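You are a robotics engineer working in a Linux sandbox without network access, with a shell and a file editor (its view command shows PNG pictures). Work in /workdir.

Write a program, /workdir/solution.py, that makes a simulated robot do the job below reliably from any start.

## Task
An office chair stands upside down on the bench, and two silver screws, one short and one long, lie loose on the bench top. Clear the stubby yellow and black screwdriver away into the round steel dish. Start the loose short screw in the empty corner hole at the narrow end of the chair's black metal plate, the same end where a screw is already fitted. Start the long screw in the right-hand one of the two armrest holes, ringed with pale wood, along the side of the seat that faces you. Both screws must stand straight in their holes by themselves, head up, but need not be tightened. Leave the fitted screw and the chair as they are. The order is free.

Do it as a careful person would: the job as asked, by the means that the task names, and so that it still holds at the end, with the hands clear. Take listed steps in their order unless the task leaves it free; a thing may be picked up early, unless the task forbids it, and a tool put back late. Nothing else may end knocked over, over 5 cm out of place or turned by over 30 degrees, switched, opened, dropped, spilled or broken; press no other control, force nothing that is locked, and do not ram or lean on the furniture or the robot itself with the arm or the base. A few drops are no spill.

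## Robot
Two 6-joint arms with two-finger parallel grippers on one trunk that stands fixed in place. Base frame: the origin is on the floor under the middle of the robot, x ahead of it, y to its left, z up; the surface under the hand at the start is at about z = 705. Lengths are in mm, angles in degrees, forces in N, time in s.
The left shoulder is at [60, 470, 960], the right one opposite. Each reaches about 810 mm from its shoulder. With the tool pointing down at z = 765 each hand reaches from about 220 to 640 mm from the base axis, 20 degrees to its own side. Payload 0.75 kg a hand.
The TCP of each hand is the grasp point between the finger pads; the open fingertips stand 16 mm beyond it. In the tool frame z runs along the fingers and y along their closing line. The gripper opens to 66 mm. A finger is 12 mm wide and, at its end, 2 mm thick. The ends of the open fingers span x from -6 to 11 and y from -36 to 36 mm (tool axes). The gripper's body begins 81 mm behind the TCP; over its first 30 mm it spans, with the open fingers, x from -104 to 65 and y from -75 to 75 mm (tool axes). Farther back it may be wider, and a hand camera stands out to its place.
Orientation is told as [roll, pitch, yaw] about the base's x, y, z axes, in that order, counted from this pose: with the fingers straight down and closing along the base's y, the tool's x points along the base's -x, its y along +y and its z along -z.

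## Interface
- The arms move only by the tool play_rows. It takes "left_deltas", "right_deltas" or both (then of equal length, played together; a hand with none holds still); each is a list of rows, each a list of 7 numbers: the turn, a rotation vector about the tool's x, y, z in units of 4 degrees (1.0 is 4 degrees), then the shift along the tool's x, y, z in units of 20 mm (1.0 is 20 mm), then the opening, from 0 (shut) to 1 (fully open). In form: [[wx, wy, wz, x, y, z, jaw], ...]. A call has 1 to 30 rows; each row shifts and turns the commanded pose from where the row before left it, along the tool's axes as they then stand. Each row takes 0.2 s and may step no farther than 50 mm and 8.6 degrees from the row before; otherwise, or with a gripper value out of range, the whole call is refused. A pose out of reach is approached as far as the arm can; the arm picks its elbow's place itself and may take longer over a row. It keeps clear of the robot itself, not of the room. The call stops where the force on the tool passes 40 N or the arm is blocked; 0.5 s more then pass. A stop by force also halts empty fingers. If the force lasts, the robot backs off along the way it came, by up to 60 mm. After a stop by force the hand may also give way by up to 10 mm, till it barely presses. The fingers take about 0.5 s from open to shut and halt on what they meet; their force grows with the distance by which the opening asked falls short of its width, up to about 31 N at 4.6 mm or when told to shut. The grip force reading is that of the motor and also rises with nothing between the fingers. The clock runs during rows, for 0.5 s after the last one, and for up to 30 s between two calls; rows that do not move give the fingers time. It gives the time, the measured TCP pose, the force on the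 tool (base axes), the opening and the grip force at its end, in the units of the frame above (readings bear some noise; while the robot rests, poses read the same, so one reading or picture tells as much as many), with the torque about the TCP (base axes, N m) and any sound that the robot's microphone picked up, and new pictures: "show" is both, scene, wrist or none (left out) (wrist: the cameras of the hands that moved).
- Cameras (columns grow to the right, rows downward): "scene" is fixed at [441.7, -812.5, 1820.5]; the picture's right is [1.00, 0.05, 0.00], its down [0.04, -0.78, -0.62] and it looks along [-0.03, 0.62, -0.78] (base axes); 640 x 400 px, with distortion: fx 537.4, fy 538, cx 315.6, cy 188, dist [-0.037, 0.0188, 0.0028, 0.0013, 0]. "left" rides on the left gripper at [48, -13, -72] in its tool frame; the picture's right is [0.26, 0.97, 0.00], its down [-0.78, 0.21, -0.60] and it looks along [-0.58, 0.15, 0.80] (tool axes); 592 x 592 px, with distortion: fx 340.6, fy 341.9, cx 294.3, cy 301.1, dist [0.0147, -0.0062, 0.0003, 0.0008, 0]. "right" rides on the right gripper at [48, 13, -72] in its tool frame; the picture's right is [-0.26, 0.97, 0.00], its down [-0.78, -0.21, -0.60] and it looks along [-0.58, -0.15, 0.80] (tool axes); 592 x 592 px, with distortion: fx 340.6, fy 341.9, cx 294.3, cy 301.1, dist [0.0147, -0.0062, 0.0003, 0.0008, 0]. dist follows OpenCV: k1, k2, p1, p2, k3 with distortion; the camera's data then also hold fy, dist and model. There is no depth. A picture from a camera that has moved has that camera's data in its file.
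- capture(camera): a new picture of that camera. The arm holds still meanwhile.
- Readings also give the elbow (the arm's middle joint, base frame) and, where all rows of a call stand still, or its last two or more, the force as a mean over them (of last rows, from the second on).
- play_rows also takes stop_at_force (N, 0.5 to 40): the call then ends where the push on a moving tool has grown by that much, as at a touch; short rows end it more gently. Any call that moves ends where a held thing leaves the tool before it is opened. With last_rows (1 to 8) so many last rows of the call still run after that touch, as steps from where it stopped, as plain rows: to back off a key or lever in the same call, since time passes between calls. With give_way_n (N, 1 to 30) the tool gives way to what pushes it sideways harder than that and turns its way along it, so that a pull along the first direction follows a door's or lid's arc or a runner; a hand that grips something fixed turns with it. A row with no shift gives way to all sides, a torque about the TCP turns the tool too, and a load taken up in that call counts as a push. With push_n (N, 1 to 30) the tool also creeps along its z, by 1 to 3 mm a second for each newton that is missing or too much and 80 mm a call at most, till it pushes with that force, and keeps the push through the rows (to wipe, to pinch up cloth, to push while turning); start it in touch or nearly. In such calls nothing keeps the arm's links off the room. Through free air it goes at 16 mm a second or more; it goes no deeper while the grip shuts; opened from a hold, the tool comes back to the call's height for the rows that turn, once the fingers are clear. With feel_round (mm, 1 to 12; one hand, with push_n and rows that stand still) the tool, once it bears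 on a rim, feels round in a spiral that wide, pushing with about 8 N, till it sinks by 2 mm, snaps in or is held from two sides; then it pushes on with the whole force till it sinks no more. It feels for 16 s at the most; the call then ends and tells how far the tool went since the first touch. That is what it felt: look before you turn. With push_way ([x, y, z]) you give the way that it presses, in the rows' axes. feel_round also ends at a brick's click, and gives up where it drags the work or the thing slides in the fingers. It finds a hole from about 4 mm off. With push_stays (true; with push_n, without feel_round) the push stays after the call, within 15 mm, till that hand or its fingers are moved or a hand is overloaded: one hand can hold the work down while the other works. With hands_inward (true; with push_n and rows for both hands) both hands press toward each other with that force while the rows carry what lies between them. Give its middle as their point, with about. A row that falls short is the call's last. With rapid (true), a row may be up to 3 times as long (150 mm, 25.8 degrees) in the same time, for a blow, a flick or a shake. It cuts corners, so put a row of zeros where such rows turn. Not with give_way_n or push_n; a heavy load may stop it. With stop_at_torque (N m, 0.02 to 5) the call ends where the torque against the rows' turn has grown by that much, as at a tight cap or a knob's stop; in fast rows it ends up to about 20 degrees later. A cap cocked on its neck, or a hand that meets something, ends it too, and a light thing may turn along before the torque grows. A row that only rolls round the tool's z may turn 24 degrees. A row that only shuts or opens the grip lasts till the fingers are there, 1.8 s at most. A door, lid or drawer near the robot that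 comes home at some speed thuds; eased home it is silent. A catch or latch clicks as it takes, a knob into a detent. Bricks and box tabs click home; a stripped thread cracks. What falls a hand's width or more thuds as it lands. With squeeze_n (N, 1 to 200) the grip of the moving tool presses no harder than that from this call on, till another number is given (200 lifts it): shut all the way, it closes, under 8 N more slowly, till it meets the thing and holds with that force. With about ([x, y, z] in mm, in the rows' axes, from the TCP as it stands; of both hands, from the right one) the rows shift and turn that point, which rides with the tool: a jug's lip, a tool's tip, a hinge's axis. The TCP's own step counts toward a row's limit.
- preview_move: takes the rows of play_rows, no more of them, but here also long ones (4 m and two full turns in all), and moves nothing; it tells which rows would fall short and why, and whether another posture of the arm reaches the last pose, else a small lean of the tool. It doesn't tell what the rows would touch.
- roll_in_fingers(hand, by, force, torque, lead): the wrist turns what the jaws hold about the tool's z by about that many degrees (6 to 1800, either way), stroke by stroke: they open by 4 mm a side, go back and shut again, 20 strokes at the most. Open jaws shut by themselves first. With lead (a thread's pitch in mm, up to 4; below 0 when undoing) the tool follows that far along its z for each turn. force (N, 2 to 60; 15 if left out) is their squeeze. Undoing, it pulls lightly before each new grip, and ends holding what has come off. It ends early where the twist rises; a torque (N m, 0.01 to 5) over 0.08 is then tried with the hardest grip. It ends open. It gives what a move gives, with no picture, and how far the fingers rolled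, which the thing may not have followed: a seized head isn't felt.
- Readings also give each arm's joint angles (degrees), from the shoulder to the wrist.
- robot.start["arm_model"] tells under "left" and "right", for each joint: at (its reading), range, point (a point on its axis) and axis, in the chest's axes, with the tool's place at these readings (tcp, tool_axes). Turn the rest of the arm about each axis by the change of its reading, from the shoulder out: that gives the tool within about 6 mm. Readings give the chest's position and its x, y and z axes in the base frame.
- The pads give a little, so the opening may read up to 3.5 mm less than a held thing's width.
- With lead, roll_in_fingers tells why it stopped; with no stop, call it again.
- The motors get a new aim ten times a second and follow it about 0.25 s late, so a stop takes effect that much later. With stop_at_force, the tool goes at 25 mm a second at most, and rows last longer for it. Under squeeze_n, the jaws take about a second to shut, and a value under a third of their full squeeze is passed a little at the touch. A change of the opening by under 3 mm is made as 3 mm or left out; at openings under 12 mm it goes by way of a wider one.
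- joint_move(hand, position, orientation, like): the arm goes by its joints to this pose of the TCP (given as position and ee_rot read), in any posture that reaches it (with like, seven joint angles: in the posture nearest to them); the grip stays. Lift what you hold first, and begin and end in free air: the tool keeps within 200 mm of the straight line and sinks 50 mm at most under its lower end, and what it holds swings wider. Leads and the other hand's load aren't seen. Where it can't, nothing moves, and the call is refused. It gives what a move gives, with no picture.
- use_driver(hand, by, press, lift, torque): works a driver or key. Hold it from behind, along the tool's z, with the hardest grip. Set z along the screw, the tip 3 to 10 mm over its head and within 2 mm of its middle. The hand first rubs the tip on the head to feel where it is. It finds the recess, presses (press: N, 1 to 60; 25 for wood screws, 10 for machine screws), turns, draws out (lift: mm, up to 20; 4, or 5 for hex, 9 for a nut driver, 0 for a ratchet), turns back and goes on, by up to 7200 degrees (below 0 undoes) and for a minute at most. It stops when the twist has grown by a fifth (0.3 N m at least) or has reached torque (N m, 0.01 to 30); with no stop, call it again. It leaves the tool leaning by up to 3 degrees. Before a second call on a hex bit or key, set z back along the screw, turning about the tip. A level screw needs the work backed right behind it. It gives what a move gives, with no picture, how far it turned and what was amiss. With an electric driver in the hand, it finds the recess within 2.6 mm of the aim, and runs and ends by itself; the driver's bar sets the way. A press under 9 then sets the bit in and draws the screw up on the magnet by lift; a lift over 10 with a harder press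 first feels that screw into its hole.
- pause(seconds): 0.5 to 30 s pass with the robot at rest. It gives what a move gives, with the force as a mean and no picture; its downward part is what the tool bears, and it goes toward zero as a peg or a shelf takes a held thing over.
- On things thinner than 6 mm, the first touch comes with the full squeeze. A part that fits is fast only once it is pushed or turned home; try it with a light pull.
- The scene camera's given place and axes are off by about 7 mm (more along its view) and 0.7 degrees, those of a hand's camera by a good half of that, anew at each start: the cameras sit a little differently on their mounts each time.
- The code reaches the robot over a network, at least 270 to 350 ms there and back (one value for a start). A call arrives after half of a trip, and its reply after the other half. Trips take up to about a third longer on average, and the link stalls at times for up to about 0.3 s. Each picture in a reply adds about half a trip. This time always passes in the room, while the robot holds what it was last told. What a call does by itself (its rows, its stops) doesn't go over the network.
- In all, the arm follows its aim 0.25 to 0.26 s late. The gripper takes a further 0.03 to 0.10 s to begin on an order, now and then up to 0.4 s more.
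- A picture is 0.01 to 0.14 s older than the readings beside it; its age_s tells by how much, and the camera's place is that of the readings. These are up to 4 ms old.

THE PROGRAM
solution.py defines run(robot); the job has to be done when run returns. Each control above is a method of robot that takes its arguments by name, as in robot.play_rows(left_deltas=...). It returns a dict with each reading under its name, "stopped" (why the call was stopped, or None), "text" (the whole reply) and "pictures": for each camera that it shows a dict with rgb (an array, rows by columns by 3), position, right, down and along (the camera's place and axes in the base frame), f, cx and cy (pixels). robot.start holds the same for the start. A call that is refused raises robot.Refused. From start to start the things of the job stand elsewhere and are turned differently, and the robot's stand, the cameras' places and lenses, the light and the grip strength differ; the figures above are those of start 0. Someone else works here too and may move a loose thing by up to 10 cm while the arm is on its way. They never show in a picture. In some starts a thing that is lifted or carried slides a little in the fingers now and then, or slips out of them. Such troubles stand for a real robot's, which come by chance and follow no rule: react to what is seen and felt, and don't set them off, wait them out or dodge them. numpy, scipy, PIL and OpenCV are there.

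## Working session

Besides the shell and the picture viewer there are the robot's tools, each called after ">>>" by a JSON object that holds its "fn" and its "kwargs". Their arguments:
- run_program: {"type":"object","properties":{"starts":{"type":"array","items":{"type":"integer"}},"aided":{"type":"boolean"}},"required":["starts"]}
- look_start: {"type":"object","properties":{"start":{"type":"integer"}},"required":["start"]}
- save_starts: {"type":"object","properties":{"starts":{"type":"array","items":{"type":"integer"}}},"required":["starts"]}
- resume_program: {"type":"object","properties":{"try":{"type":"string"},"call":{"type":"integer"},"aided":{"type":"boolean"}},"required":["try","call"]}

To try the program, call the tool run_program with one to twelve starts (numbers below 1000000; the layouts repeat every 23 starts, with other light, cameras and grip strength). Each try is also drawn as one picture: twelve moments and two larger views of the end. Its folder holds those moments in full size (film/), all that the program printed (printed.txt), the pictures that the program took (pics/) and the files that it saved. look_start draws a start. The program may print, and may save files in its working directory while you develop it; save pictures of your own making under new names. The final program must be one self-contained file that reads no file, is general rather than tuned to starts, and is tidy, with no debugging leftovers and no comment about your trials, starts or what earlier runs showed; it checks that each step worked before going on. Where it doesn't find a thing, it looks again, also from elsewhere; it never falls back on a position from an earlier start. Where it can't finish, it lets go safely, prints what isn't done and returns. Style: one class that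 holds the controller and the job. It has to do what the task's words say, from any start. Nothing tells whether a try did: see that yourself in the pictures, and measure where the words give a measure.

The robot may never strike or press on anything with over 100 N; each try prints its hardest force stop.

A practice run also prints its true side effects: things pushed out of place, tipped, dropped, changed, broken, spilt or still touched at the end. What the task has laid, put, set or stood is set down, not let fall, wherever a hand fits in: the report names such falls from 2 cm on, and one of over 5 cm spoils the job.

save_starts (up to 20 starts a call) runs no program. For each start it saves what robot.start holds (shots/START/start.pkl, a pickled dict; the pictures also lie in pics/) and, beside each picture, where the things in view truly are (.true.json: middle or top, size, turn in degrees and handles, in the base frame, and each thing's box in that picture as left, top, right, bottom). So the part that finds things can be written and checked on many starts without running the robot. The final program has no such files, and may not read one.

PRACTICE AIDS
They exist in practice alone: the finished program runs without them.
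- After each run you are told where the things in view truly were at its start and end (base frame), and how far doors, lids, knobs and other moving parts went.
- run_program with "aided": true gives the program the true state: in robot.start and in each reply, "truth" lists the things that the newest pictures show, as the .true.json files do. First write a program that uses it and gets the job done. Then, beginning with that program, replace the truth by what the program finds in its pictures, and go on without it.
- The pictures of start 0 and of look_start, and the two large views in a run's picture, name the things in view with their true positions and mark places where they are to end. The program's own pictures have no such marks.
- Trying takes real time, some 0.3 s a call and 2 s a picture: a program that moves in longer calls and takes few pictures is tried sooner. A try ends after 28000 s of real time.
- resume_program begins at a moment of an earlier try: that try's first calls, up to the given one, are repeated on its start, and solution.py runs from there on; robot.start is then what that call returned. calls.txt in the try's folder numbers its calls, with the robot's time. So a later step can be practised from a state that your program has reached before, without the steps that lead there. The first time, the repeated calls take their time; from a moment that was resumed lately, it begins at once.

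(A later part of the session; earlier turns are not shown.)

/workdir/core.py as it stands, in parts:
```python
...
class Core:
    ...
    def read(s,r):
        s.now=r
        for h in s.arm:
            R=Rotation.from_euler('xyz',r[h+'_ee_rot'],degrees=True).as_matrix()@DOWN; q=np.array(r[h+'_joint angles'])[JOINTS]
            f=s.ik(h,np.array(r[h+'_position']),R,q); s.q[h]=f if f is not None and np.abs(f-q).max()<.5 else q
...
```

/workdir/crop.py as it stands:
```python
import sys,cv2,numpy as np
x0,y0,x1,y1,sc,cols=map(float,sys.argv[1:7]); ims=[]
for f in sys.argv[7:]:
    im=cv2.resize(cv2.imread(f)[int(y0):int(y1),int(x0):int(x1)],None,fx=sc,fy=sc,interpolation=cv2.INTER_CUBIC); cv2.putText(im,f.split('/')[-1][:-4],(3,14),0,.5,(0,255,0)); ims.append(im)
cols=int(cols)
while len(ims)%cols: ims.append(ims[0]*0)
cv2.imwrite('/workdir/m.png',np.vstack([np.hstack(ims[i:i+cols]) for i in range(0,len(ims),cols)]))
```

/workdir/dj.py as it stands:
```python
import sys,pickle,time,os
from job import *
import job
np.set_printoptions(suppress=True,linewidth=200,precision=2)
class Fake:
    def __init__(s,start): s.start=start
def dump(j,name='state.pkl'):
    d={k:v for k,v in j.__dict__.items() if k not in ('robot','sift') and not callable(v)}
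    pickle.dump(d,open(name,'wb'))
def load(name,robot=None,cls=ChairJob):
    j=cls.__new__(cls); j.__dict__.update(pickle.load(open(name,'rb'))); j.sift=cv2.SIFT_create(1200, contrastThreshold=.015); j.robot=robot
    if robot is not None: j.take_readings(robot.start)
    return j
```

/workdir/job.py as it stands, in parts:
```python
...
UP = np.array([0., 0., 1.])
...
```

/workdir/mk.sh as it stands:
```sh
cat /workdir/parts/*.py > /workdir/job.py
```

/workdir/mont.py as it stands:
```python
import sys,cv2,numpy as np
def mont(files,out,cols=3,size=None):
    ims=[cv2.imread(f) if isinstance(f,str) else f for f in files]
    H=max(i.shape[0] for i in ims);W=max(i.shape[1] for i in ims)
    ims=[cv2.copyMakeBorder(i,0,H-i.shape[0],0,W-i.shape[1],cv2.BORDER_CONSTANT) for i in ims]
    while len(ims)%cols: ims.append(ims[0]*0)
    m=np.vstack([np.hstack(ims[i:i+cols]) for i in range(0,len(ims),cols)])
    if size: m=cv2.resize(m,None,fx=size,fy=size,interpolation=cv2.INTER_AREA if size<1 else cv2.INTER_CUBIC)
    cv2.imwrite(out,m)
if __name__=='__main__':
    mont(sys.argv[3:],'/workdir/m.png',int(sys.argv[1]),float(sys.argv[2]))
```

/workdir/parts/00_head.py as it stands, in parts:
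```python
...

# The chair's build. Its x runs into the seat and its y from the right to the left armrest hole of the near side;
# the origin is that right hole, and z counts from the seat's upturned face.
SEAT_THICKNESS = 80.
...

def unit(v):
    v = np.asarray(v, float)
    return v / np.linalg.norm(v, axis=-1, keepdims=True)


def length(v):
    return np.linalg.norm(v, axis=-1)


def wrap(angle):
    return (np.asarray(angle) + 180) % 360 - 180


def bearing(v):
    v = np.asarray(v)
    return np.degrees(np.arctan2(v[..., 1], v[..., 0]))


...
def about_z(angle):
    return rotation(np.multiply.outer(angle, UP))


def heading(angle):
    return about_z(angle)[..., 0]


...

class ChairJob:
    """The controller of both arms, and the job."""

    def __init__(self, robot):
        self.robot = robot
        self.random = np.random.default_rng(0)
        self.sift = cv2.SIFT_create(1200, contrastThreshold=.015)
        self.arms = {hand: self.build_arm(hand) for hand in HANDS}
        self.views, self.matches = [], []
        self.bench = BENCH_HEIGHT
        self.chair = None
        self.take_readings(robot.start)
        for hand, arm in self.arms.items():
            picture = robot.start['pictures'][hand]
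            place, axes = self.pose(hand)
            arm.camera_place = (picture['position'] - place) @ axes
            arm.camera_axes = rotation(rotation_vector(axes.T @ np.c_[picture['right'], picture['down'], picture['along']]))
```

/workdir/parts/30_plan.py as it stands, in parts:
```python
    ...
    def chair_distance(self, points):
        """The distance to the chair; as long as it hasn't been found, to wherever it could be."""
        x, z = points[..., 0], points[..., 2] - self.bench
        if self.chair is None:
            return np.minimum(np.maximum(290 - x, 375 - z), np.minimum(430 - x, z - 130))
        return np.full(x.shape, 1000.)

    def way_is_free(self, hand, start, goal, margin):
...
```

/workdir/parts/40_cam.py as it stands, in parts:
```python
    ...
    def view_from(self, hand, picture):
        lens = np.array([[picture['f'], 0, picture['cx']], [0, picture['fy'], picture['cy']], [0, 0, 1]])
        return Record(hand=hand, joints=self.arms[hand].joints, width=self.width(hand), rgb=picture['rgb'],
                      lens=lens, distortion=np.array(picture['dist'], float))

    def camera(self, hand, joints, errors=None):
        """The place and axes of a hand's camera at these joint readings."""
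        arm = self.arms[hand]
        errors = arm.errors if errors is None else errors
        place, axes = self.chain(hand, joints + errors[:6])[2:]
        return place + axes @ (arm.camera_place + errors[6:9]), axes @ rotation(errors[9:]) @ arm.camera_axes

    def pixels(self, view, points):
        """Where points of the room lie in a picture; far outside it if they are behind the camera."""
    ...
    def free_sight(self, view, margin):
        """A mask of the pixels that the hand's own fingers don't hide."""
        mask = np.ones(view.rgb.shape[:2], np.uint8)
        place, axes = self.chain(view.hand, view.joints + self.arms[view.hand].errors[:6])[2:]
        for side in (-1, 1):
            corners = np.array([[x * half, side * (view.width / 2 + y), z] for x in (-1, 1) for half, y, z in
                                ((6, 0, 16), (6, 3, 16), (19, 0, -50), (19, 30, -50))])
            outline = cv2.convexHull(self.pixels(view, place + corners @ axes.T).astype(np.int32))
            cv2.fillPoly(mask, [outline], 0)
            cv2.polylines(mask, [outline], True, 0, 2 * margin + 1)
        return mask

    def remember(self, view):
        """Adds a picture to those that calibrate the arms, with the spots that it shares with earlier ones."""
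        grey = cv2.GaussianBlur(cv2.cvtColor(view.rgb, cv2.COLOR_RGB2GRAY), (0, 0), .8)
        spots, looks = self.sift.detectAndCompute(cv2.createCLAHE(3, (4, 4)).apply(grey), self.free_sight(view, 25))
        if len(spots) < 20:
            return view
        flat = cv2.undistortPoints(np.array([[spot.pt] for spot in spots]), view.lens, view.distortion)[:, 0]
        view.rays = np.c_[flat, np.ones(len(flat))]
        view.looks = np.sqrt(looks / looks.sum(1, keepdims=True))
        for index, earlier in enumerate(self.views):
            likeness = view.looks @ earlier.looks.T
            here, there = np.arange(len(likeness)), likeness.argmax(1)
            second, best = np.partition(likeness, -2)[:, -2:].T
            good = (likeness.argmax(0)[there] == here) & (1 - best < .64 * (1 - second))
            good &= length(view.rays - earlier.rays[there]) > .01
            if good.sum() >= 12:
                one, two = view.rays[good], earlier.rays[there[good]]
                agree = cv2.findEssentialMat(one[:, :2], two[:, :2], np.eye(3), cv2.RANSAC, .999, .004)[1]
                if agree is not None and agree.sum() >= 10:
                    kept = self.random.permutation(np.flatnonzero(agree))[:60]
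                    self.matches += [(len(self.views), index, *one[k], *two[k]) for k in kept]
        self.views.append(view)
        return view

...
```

View /workdir/m.png

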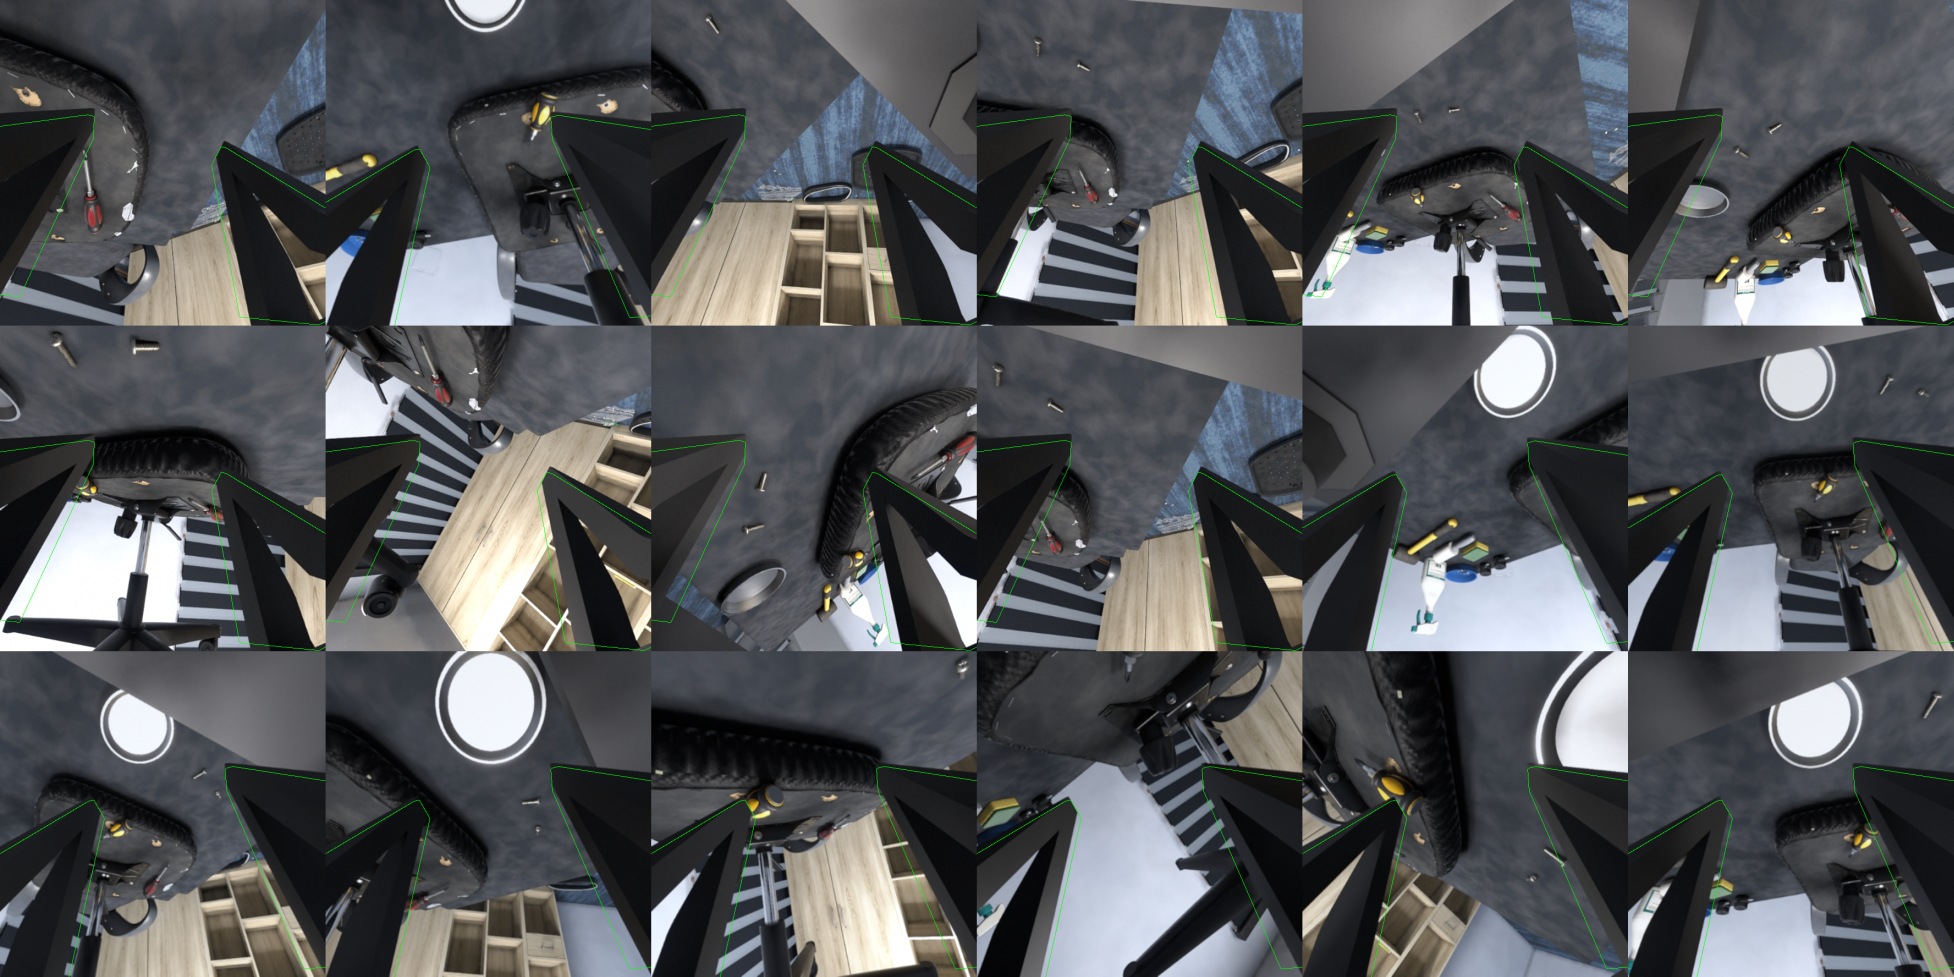

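```bash
cd /workdir && python3 - <<'EOF'
import re
p='parts/40_cam.py'; s=open(p).read()
s=s.replace("""            corners = np.array([[x * half, side * (view.width / 2 + y), z] for x in (-1, 1) for half, y, z in
                                ((6, 0, 16), (6, 3, 16), (19, 0, -50), (19, 30, -50))])
""","""            corners = (FINGER + [0, view.width / 2, 0]) * [1, side, 1]
""")
s=s.replace("""    def remember(self, view):""","""    def from_above(self, view, middle, reach, grain):
        \"\"\"A picture redrawn as a map of the level square round a point, and a mask of what it really shows.\"\"\"
        points = self.grid(middle, reach, grain)
        spots = self.pixels(view, points).astype(np.float32)
        seen = cv2.remap(self.free_sight(view, 5), spots, None, cv2.INTER_NEAREST)
        return cv2.remap(view.rgb, spots, None, cv2.INTER_LINEAR, borderMode=cv2.BORDER_REPLICATE).astype(np.float32), seen > 0

    @staticmethod
    def grid(middle, reach, grain):
        steps = np.arange(-round(reach / grain), round(reach / grain) + 1) * grain
        return middle + np.stack(np.broadcast_arrays(steps[:, None], steps, 0), axis=-1)

    def remember(self, view):""")
open(p,'w').write(s)
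p='parts/00_head.py'; s=open(p).read()
s=s.replace("""
# The chair's build""","""# Corners of a finger, with y counted from its pad.
FINGER = np.array([[-6, 0, 16], [6, 0, 16], [-6, 2, 16], [6, 2, 16], [-10, 0, -60], [26, 0, -50], [27, 36, -50], [-10, 36, -60]])

# The chair's build""")
open(p,'w').write(s)
EOF
sh mk.sh; cat > t2.py <<'EOF'
from dj import *
from mont import mont
ims=[]
for n in sys.argv[1:]:
  j=load(f'runs/{n}/state.pkl')
  for mid,reach,grain in (([620,-80,785],420,1.5),([380,0,709],350,1.25)):
    L=[]
    for v in j.views:
        c=j.camera(v.hand,v.joints)[0]
        im,ok=j.from_above(v,np.array(mid),reach,grain); P=j.grid(np.array(mid),reach,grain); el=-unit(P-c)[...,2]
        ok&=el>.35
        if ok.sum()<100: continue
        im=im/np.median(im[ok],0)*60; im[~ok]=np.nan; L.append(im)
    m=np.nan_to_num(np.nanmedian(L,0)); ims.append(np.clip(m[::-1,::-1,::-1],0,255).astype(np.uint8))
mont(ims,'m.png',4,.85)
EOF
python3 t2.py 027_start9 027_start5 027_start4 027_start1 2>/dev/null
```

```text
(no output)
```

View /workdir/m.png

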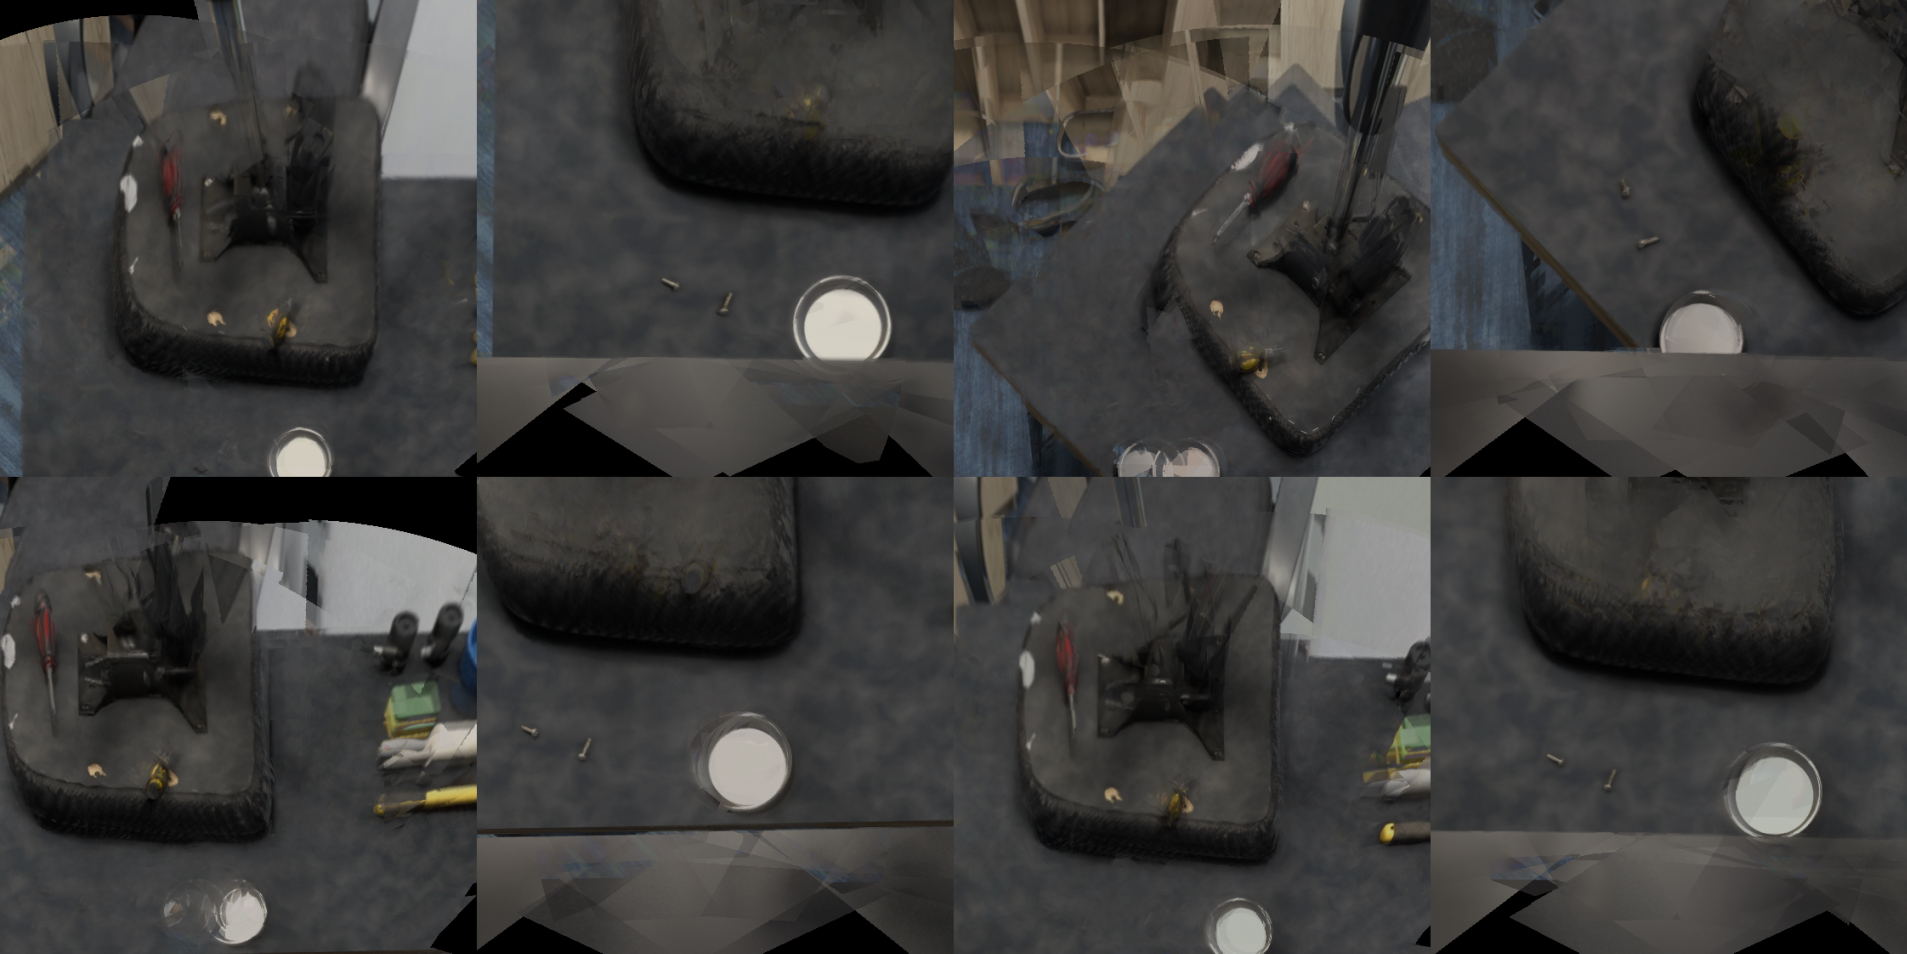

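```bash
cd /workdir && cat > tr.py <<'EOF'
import json,numpy as np
LAY={'A':([700,-27],0),'B':([650,-27],0),'C':([650,-77],0),'D':([650,-127],0),'E':([700,73],0),'F':([546.5,-302],-45)}
OF={}
for k,v in dict(A=(0,3,7,15),B=(1,8),C=(2,6,11,12,16,18,19,22),D=(9,10,13,21),E=(4,17),F=(5,14,20)).items():
    for s in v: OF[s]=k
def lay(n):
    s=int(str(n).split('start')[-1].strip('/')); return LAY[OF[s%23]]
def W(n,p):
    c,a=lay(n); a=np.radians(a); p=np.array(p,float); R=np.array([[np.cos(a),-np.sin(a),0],[np.sin(a),np.cos(a),0],[0,0,1]])
    return (p-[700,-27,0])@R.T+[*c,0]
EOF
cat > t3.py <<'EOF'
from dj import *
from tr import *
L=[]
for n in sys.argv[1:]:
    j=load(f'runs/{n}/state.pkl')
    j.grid=lambda m,r,g: W(n,ChairJob.grid(m,r,g))
    for v in j.views:
        c=j.camera(v.hand,v.joints)[0]; mid=np.array([700,-27,785.])
        im,ok=j.from_above(v,mid,320,.7); P=j.grid(mid,320,.7); el=-unit(P-c)[...,2]
        ok&=el>.42
        if ok.sum()<100: continue
        im=im/np.median(im[ok],0)*100; im[~ok]=np.nan; L.append(im.astype(np.float16))
m=np.nan_to_num(np.concatenate([np.nanmedian(np.array([l[k:k+100] for l in L],np.float32),0) for k in range(0,len(L[0]),100)])); m=np.ascontiguousarray(np.clip(m[::-1,::-1,::-1],0,255).astype(np.uint8)); c=len(m)//2
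for k in range(-300,301,50):
    u=int(c-k/.7); cv2.putText(m,str(k),(u-10,12),0,.4,(0,255,0)); cv2.putText(m,str(k),(0,u+4),0,.4,(0,255,0))
    for l in range(-300,301,50): cv2.circle(m,(u,int(c-l/.7)),1,(0,255,0),-1)
for p in ((-190,-38),(-59,107),(59,107)): cv2.circle(m,(int(c-p[1]/.7),int(c-p[0]/.7)),2,(0,0,255),-1)
cv2.imwrite('m.png',m)
EOF
python3 t3.py 027_start9 027_start5 027_start20 027_start1 027_start2 027_start0 2>/dev/null
```

```text
(no output)
```

View /workdir/m.png

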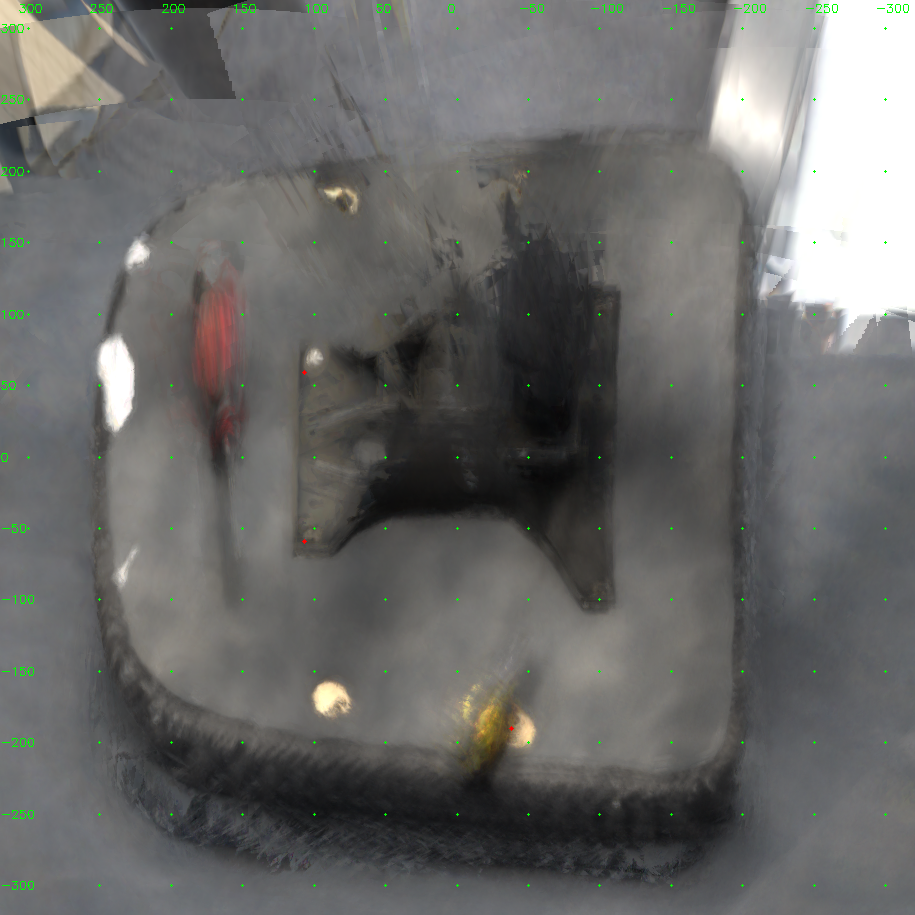

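```bash
cd /workdir && python3 crop.py 255 140 365 290 4 4 runs/016_start23/{e3,g}.png runs/009_start23/{c825,d3}.png && cp m.png m2.png && python3 crop.py 245 235 355 385 4 4 runs/016_start23/{c,d,c2,d2}.png && python3 -c "
import cv2,numpy as np; cv2.imwrite('m.png',np.vstack([cv2.imread('m2.png'),cv2.imread('m.png')]))"
```

```text
(no output)
```

View /workdir/m.png

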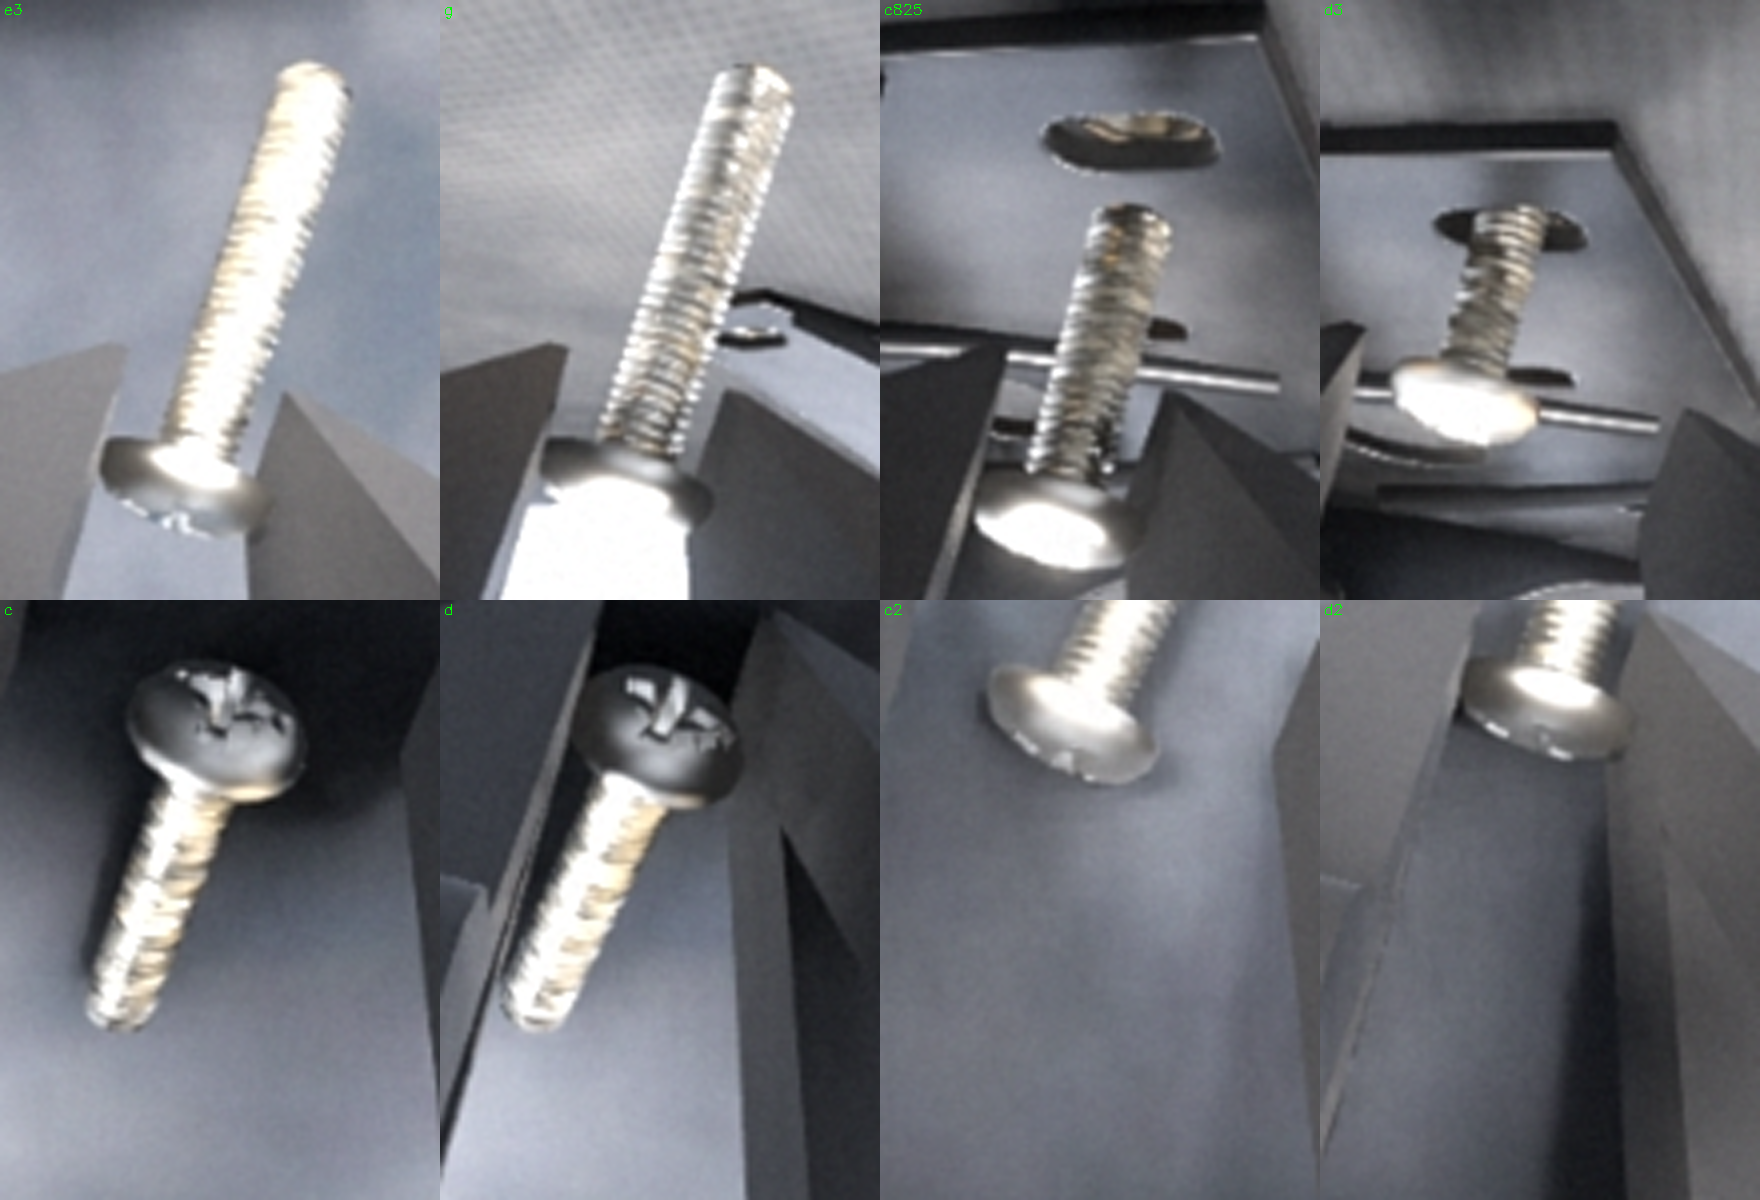

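```bash
cd /workdir && python3 - <<'EOF'
p='parts/00_head.py'; s=open(p).read()
a=s.index("# The chair's build"); b=s.index("def unit")
s=s[:a]+'''# The chair's build, in its own axes: the origin is the foot of its column on the upturned face of the seat,
# x runs across the seat away from the robot and y toward the plate's narrow end.
SEAT_THICKNESS = 80.
SEAT_MIDDLE, SEAT_HALF_SIDE = np.array([0, 25.]), np.array([250, 235.])
ARMREST_HOLES = np.array([[-190, -38, 0], [-172, 92, 0], [178, 88, 0], [190, -38, 0.]])    # the near right one first
PLATE_HOLE = np.array([-59, 107, 3.])
BLACK_SPOTS = np.array([[-20, -30, 0], [-15, 10, 0], [20, -60, 0], [-60, -90, 0], [-252, -90, 0], [-243, 20, 0.]])
CLOTH_SPOTS = np.array([[-90, 0, 0], [-130, 90, 0], [-150, -130, 0], [0, -155, 0], [-150, 25, 0.]])
# Rods that cover its housing, knob and column, and one leg of the star with its castor: both ends and a radius.
CHAIR_RODS = np.array([[0, -50, 10, 0, 45, 10, 42], [0, -64, 22, 0, -82, 90, 32], [0, 0, 0, 0, 0, 330, 30.]])
LEG_RODS = np.array([[0, 0, 305, 300, 0, 343, 24], [295, 0, 360, 295, 0, 392, 40.]])

SCREW_LENGTHS = {'short': 26., 'long': 34.}
SHANK_RADIUS, HEAD_RADIUS, HEAD_HEIGHT = 3., 6.5, 4.
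HANDLE_RADIUS = 15.5
DISH_RADIUS, DISH_HEIGHT = 69., 26.


'''+s[b:]
s=s.replace('''class ChairJob:''','''def disc_mean(picture, outer, inner=0.):
    """The mean round every pixel over a disc or a ring; the radii are in pixels."""
    distance = np.hypot(*np.ogrid[-int(outer) - 1:int(outer) + 2, -int(outer) - 1:int(outer) + 2])
    weights = np.clip(outer + .5 - distance, 0, 1) * (np.clip(distance - inner + .5, 0, 1) if inner else 1)
    return cv2.filter2D(picture, -1, weights / weights.sum())


def peak(scores):
    return np.unravel_index(np.argmax(scores), scores.shape)


def sample(picture, spots):
    """A picture's values at (column, row) spots, blended between its pixels."""
    return ndimage.map_coordinates(picture, [spots[..., 1], spots[..., 0]], order=1, mode='nearest')


class ChairJob:''')
open(p,'w').write(s)
p='parts/40_cam.py'; s=open(p).read()
s=s.replace('''    @staticmethod
    def grid(''','''    def mosaic(self, views, middle, reach, grain):
        """The points of a level square, and their colour as most pictures show it, with 1 for a middling grey."""
        points = self.grid(middle, reach, grain)
        layers = []
        for view in views:
            picture, seen = self.from_above(view, middle, reach, grain)
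            seen &= unit(self.camera(view.hand, view.joints)[0] - points)[..., 2] > .3
            grey = np.percentile(view.rgb[self.free_sight(view, 5) > 0], 30, axis=0) + 5
            layers.append(np.where(seen[..., None], (picture + 5) / np.float32(grey), np.inf))
        layers = np.sort(layers, axis=0)
        count = np.isfinite(layers).sum(0, keepdims=True)
        halves = [np.take_along_axis(layers, np.maximum(index, 0), 0)[0] for index in ((count - 1) // 2, count // 2)]
        return points, np.where(count[0] > 0, np.mean(halves, axis=0), 1)

    @staticmethod
    def grid(''')
s=s.replace('''                      lens=lens, distortion''','''                      shade=np.log(cv2.GaussianBlur(picture['rgb'].mean(2, dtype=np.float32), (0, 0), .6) + 25),
                      lens=lens, distortion''')
open(p,'w').write(s)
p='parts/30_plan.py'; s=open(p).read()
s=s.replace('''        return np.full(x.shape, 1000.)
''','''        local = (points - self.chair.place) @ self.chair.axes
        beside = length(np.maximum(np.abs(local[..., :2] - SEAT_MIDDLE) - SEAT_HALF_SIDE + 60, 0)) - 60
        seat = np.where(beside < 0, local[..., 2], np.hypot(beside, np.maximum(local[..., 2], 0)))
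        starts, runs = self.chair.rods[:, :3], self.chair.rods[:, 3:6] - self.chair.rods[:, :3]
        offsets = local[..., None, :] - starts
        parts = np.clip((offsets * runs).sum(-1) / (runs * runs).sum(-1), 0, 1)
        return np.minimum(seat, (length(offsets - parts[..., None] * runs) - self.chair.rods[:, 6]).min(-1))
''')
open(p,'w').write(s)
EOF
cat > parts/50_find.py <<'EOF'
    # ------------------------------------------------------------------ finding things

    def find_chair(self):
        """Lays the pattern of pale armrest holes, black parts and grey cloth on a map of the seat's level."""
        grain = 3.
        points, colour = self.mosaic(self.views, np.array([620, 0, self.bench + SEAT_THICKNESS]), 600, grain)
        pale, shade = np.log(colour.min(2)), np.log(colour.mean(2))
        wood = np.clip(disc_mean(pale, 3) - np.maximum(disc_mean(pale, 13, 8), -.3), 0, .6)
        shade = disc_mean(shade, 3)
        cues = [(wood, ARMREST_HOLES, [1.5, 2, .7, .4]), (np.clip(-shade, -.3, .5), BLACK_SPOTS, [.5] * 6),
                (-np.clip(np.abs(shade - .1), .2, .8) + .2, CLOTH_SPOTS, [.7] * 5)]
        best = Record(score=1.2, turn=None)
        for turn in range(-70, 71):
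            score = sum(weight * np.roll(cue, -np.round(about_z(turn) @ spot / grain)[:2].astype(int), (0, 1))
                        for cue, spots, weights in cues for spot, weight in zip(spots, weights))
            if score.max() > best.score:
                best = Record(score=score.max(), turn=turn, place=points[peak(score)])
        if best.turn is None:
            return None
        chair = Record(place=best.place, axes=about_z(best.turn), score=best.score)
        chair.rods = np.vstack([CHAIR_RODS] + [self.leg(turn) for turn in range(0, 360, 12)])
        return chair

    @staticmethod
    def leg(turn):
        return np.c_[LEG_RODS[:, :3] @ about_z(turn).T, LEG_RODS[:, 3:6] @ about_z(turn).T, LEG_RODS[:, 6]]

    def find_legs(self):
        """Turns the five legs until they lie on the dark bars that the pictures show above the seat."""
        turns = np.arange(360)
        axis = LEG_RODS[0, :3] + np.linspace(.4, .95, 12)[:, None] * (LEG_RODS[0, 3:6] - LEG_RODS[0, :3])
        points = self.chair.place + axis @ (self.chair.axes @ about_z(turns)).swapaxes(1, 2)
        total, count = np.zeros(360), np.zeros(360)
        for view in self.views:
            sight = points - self.camera(view.hand, view.joints)[0]
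            across = 34 * unit(np.cross(sight, points[:, -1:] - points[:, :1]))
            spots = self.pixels(view, np.array([points, points + across, points - across]))
            seen = (sample(np.pad(self.free_sight(view, 8)[1:-1, 1:-1], 1), spots) > 0).all(0)
            on, above, below = sample(view.shade, spots)
            total += (seen * np.clip(np.minimum(above, below) - on, -.3, 1)).sum(1)
            count += seen.sum(1)
        scores = total.reshape(5, 72).sum(0) / (count.reshape(5, 72).sum(0) + 20)
        scores = ndimage.gaussian_filter1d(scores, 2, mode='wrap')
        self.leg_scores = scores
        return scores.argmax(), scores.max()

    def find_dish(self, views):
        """The middle of the dish: a wide bright disc on the darker bench, inside a rim of the dish's size."""
        grain = 3.
        points, colour = self.mosaic(views, np.array([400, 0, self.bench + 5]), 500, grain)
        shade = np.log(colour.mean(2))
        floor = ndimage.percentile_filter(disc_mean(shade, 3), 20, size=20)
        around = disc_mean(np.maximum(shade, 0), 34, 26)
        score = np.where(self.chair_distance(points) > 30, floor - 2 * around, 0)
        return points[peak(score)], score.max()
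EOF
sh mk.sh; cat > t4.py <<'EOF'
from dj import *
from tr import *
import json,glob
for n in sys.argv[1:]:
    j=load(f'runs/{n}/state.pkl'); S=int(n.split('start')[1])
    for v in j.views: v.shade=np.log(cv2.GaussianBlur(v.rgb.mean(2, dtype=np.float32), (0, 0), .6) + 25)
    t=time.time(); j.chair=c=j.find_chair()
    print(n,c.place-W(n,[700,-27,785]),round(bearing(c.axes[:,0])-lay(n)[1]),round(c.score,2),end=' ')
    a,s=j.find_legs(); print('legs',(a+bearing(c.axes[:,0])-lay(n)[1]-99.7+36)%72-36,round(s,2),j.leg_scores[np.abs((np.arange(72)-a+36)%72-36)>12].max().round(2),end=' ')
    print('dish',j.find_dish(j.views),round(time.time()-t,1))
    dump(j,f'runs/{n}/state2.pkl')
EOF
python3 t4.py $(cd runs; ls -d 027*)
```

```text
027_start0 [  4. -12.   0.] -1 3.29 legs -2.700000000000003 0.32 -0.09 dish (array([ 310., -228.,  710.]), np.float32(1.1118759)) 2.1
027_start1 [ 0. -9.  0.] -1 3.24 legs -1.7000000000000028 0.36 -0.08 dish (array([ 262., -162.,  710.]), np.float32(0.8587464)) 2.0
027_start15 [-11. -12.   0.] -5 3.03 legs 6.299999999999997 0.33 0.04 dish (array([ 310., -204.,  710.]), np.float32(0.77113247)) 1.6
027_start2 [  0. -10.   0.] -1 3.29 legs -2.700000000000003 0.2 -0.05 dish (array([ 247., -210.,  710.]), np.float32(1.0353038)) 1.8
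027_start20 [-13.5   5.    0. ] 0 3.35 legs -2.700000000000017 0.18 -0.07 dish (array([250., -66., 710.]), np.float32(0.6377362)) 1.9
027_start4 [-8. -1.  0.] -1 2.94 legs 3.299999999999997 0.39 -0.03 dish (array([310., -51., 710.]), np.float32(0.90753436)) 1.9
027_start5 [-13.5 -16.    0. ] -4 3.1 legs -3.700000000000017 0.07 -0.07 dish (array([250., -54., 710.]), np.float32(0.61548936)) 1.8
027_start9 [ -3. -11.   0.] -1 3.26 legs -5.700000000000003 0.18 0.06 dish (array([ 250., -183.,  710.]), np.float32(0.9724668)) 1.9
```

```bash
cd /workdir && cat >> parts/50_find.py <<'EOF'

    def climb(self, score, start, spread, rounds=7, count=500):
        """The numbers near a first guess that score highest, found by narrowing down on the best of random ones."""
        mean, scatter = np.array(start, float), np.diag(np.square(spread))
        for _ in range(rounds):
            guesses = self.random.multivariate_normal(mean, scatter, count)
            best = guesses[np.argsort(-score(guesses))[:count // 16]]
            mean, scatter = best.mean(0), np.cov(best.T) + scatter / 12
        return mean

    def outline_match(self, view, tips, axes, parts, blur):
        """How clearly a picture shows the outline of screws with these tips and axes.

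        The parts are runs of outline points, each told by its distance from the tip, radius and angle round the
        axis. A point counts by the step in brightness across it, looked for at least blur mm to either side.
        """
        sight = tips + 12 * axes - self.camera(view.hand, view.joints)[0]
        step = max(blur, 1.2 * length(sight).mean() / view.lens[0, 0])
        sight = unit(sight)
        across = unit(np.cross(axes, sight))
        upward = np.cross(sight, across)
        backward = np.cross(across, axes) * np.sign((axes * sight).sum(-1, keepdims=True))
        tips, axes, across, upward, backward = (v[:, None, None] for v in (tips, axes, across, upward, backward))
        along, radius, angle = np.moveaxis(parts[..., None], -2, 0)
        cosine, sine = np.cos(np.radians(angle)), np.sin(np.radians(angle))
        edge = tips + along * axes + radius * (cosine * across + sine * backward)
        spots, outer = self.pixels(view, np.array([edge, edge + step * (cosine * across - sine * upward)]))
        inside, outside, beyond = (sample(view.shade, spots + (outer - spots) * k) for k in (-1, 1, 2.5))
        steps = np.maximum(inside - outside, .7 * (outside - inside)) - .7 * np.abs(outside - beyond)
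        return np.sqrt(np.clip(steps.mean(-1), 0, .8) + .003).mean(-1)

    @staticmethod
    def outline(size, shank, tip=True, head=True):
        """The parts of a screw's outline that can be seen: a stretch of the shank, and perhaps the two ends."""
        run = np.linspace(0, 1, 7)
        low, high = shank
        parts = [(low + (high - low) * (half + run) / 2, SHANK_RADIUS, side) for half in (0, 1) for side in (0, 180)]
        if tip:
            parts += [(0, SHANK_RADIUS - .4, 50 + 80 * run)]
        if head:
            parts += [(size - 3, HEAD_RADIUS - .2, side + 90 * (run - .5)) for side in (0, 180)]
            parts += [(size - 1.3, HEAD_RADIUS - 1.2, -50 - 80 * run)]
        return np.array([np.stack(np.broadcast_arrays(*part, run)[:3], axis=-1) for part in parts])

    @staticmethod
    def lying(guesses, size):
        """Tips and axes of screws that lie on a level top, given the point under their middle and their heading."""
        slope = (HEAD_RADIUS - SHANK_RADIUS) / (size - 3)
        axes = unit(slope * UP - heading(guesses[..., 3]))
        return guesses[..., :3] + (SHANK_RADIUS + slope * size / 2) * UP - axes * size / 2, axes

    def fit_lying_screw(self, views, near, size):
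        """The screw of this size that best fits the pictures round a point of a level top."""
        parts = self.outline(size, (1.5, size - 7))

        def score(guesses, blur):
            return np.mean([self.outline_match(view, *self.lying(guesses, size), parts, blur) for view in views], axis=0)

        rise = 1.5 if len(views) > 1 else .001
        rough = np.column_stack([near + self.random.normal(0, [2.5, 2.5, rise], (3000, 3)), self.random.uniform(-180, 180, 3000)])
        first = rough[score(rough, 1.5).argmax()]
        fits = [self.climb(lambda guesses: score(guesses, 1.), first + [0, 0, 0, turn], [2, 2, rise, 8], 4, 300) for turn in (0, 180)]
        fits = np.array([self.climb(lambda guesses: score(guesses, 0), fit, [.6, .6, rise / 2, 2], 4, 200) for fit in fits])
        scores = score(fits, 0)
        best = fits[scores.argmax()]
        tip, axis = self.lying(best, size)
        return Record(place=best[:3], heading=wrap(best[3]), head=tip + axis * (size - HEAD_HEIGHT / 2), tip=tip, size=size,
                      score=scores.max(), other=scores.min())

    def sees(self, view, point, room=20.):
        spots = self.pixels(view, point + room * np.array([[1, 0, 0], [-1, 0, 0], [0, 1, 0], [0, -1, 0], [0, 0, 0]]))
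        return sample(np.pad(self.free_sight(view, 3)[1:-1, 1:-1], 1), spots).all()

    def find_screws(self, views, level):
        """Screws that lie at this level, the clearest first."""
        points, colour = self.mosaic(views, np.array([420, 0, level + 4]), 450, 1.5)
        shade = np.log(colour.mean(2))
        around = disc_mean(shade, 24, 14)
        clutter = np.sqrt(np.maximum(disc_mean(shade ** 2, 24, 14) - around ** 2, 0))
        glint = disc_mean(np.maximum(shade - around, 0), 8) - .6 * clutter
        screws = []
        for _ in range(5):
            spot = points[peak(glint)]
            strength = glint.max()
            glint[length(points - spot) < 25] = -9
            close = sorted((view for view in views if self.sees(view, spot)),
                           key=lambda view: length(self.camera(view.hand, view.joints)[0] - spot))[:4]
            if close:
                fits = [self.fit_lying_screw(close, spot - 4 * UP, size) for size in SCREW_LENGTHS.values()]
                screws.append(max(fits, key=lambda fit: fit.score))
                screws[-1].strength = strength; screws[-1].rival = min(f.score for f in fits)
        return sorted(screws, key=lambda screw: -screw.score)
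EOF
sh mk.sh; cat > t5.py <<'EOF'
from dj import *
from tr import *
for n in sys.argv[1:]:
    j=load(f'runs/{n}/state2.pkl'); t=time.time(); S=j.find_screws(j.views,705); print(n,round(time.time()-t,1))
    T={34:(W(n,[335,86,705]),-22+lay(n)[1]),26:(W(n,[364,169,705]),66+lay(n)[1])}
    for s in S[:4]:
        k=min(T,key=lambda k:length(T[k][0]-s.place))
        print('   ',k,s.size,s.place-T[k][0],round(wrap(s.heading-T[k][1])),np.array([s.score,s.other,s.rival,s.strength]))
EOF
python3 t5.py $(cd runs; ls -d 027*)
```

```text
027_start0 3.0
    34 26.0 [  18.7  -317.63   -1.67] -58 [0.4  0.36 0.38 0.15]
    34 34.0 [  12.27 -293.29    1.14] -39 [0.36 0.34 0.35 0.18]
    34 26.0 [ 519.31 -224.84    4.58] 29 [0.24 0.22 0.22 0.15]
027_start1 4.2
    34 26.0 [ 583.28 -530.39   -3.16] -71 [0.46 0.46 0.46 0.35]
    34 26.0 [ 584.33 -486.35   -3.13] 111 [0.45 0.45 0.45 0.33]
    34 34.0 [ 584.25 -477.61   -3.05] -71 [0.45 0.45 0.45 0.3 ]
    34 34.0 [ 584.27 -449.67   -2.49] -70 [0.41 0.41 0.41 0.27]
027_start15 3.7
    34 26.0 [ 221.31 -347.78   -3.63] -38 [0.31 0.26 0.25 0.14]
    26 34.0 [262.81 273.09   2.82] -2 [0.28 0.26 0.27 0.25]
    26 26.0 [506.01 278.49  -7.76] -148 [0.26 0.23 0.26 0.2 ]
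    34 34.0 [ -18.7  -366.74    4.09] -152 [0.21 0.2  0.21 0.18]
027_start2 4.1
    34 34.0 [295.27 -75.96   4.92] -53 [0.31 0.3  0.25 0.17]
    34 26.0 [ 316.77 -126.34   -4.44] 62 [0.31 0.3  0.31 0.19]
    26 26.0 [-64.97 256.67   6.71] 120 [0.3  0.27 0.27 0.17]
    34 34.0 [ -66.89 -277.68    2.59] 44 [0.22 0.16 0.22 0.17]
027_start20 3.4
    34 34.0 [ 278.31 -478.61    0.31] -46 [0.35 0.33 0.34 0.39]
    34 26.0 [-174.32  120.89   -8.49] -15 [0.31 0.3  0.23 0.3 ]
    26 34.0 [ 289.86 -466.77   -2.69] -131 [0.29 0.26 0.27 0.19]
    26 34.0 [  60.54 -176.85   -2.05] 74 [0.29 0.24 0.25 0.23]
027_start4 4.1
    34 34.0 [ 208.24 -556.66    4.45] -157 [0.39 0.36 0.38 0.64]
    34 26.0 [ 382.7  -570.22   -2.22] 39 [0.36 0.34 0.34 0.25]
    34 26.0 [ 333.48 -613.91   -1.17] 96 [0.35 0.33 0.34 0.24]
    34 34.0 [ 340.26 -624.9     3.82] 162 [0.35 0.31 0.35 0.34]
027_start5 3.9
    34 34.0 [-142.07 -141.3    -3.1 ] 64 [0.43 0.4  0.43 0.26]
    26 34.0 [ 321.9  -489.36    0.32] -144 [0.41 0.4  0.39 0.24]
    34 26.0 [ 252.51 -489.64    6.35] 87 [0.33 0.31 0.29 0.25]
    26 26.0 [424.68 -47.38  -5.72] -76 [0.3  0.28 0.3  0.22]
027_start9 2.9
    34 34.0 [ 559.34 -198.32    5.94] 179 [0.33 0.29 0.33 0.16]
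    26 34.0 [509.47 264.38  -1.26] -27 [0.25 0.23 0.24 0.17]
    26 26.0 [281.36 374.47   0.4 ] 165 [0.2  0.18 0.19 0.16]
    26 34.0 [-164.17  229.81   -0.  ] 170 [0.1  0.09 0.1  0.18]
```

```bash
cd /workdir && cat > t6.py <<'EOF'
from dj import *
from tr import *
from mont import mont
ims=[]
for n in sys.argv[1:]:
    j=load(f'runs/{n}/state2.pkl')
    points, colour = j.mosaic(j.views, np.array([380, 0, 709]), 330, 1.5)
    shade=np.log(colour.mean(2))
    ims.append(cv2.cvtColor(np.clip(128+shade*150,0,255).astype(np.uint8)[::-1,::-1],8))
mont(ims,'m.png',4,1)
EOF
python3 t6.py $(cd runs; ls -d 027*)
```

```text
(no output)
```

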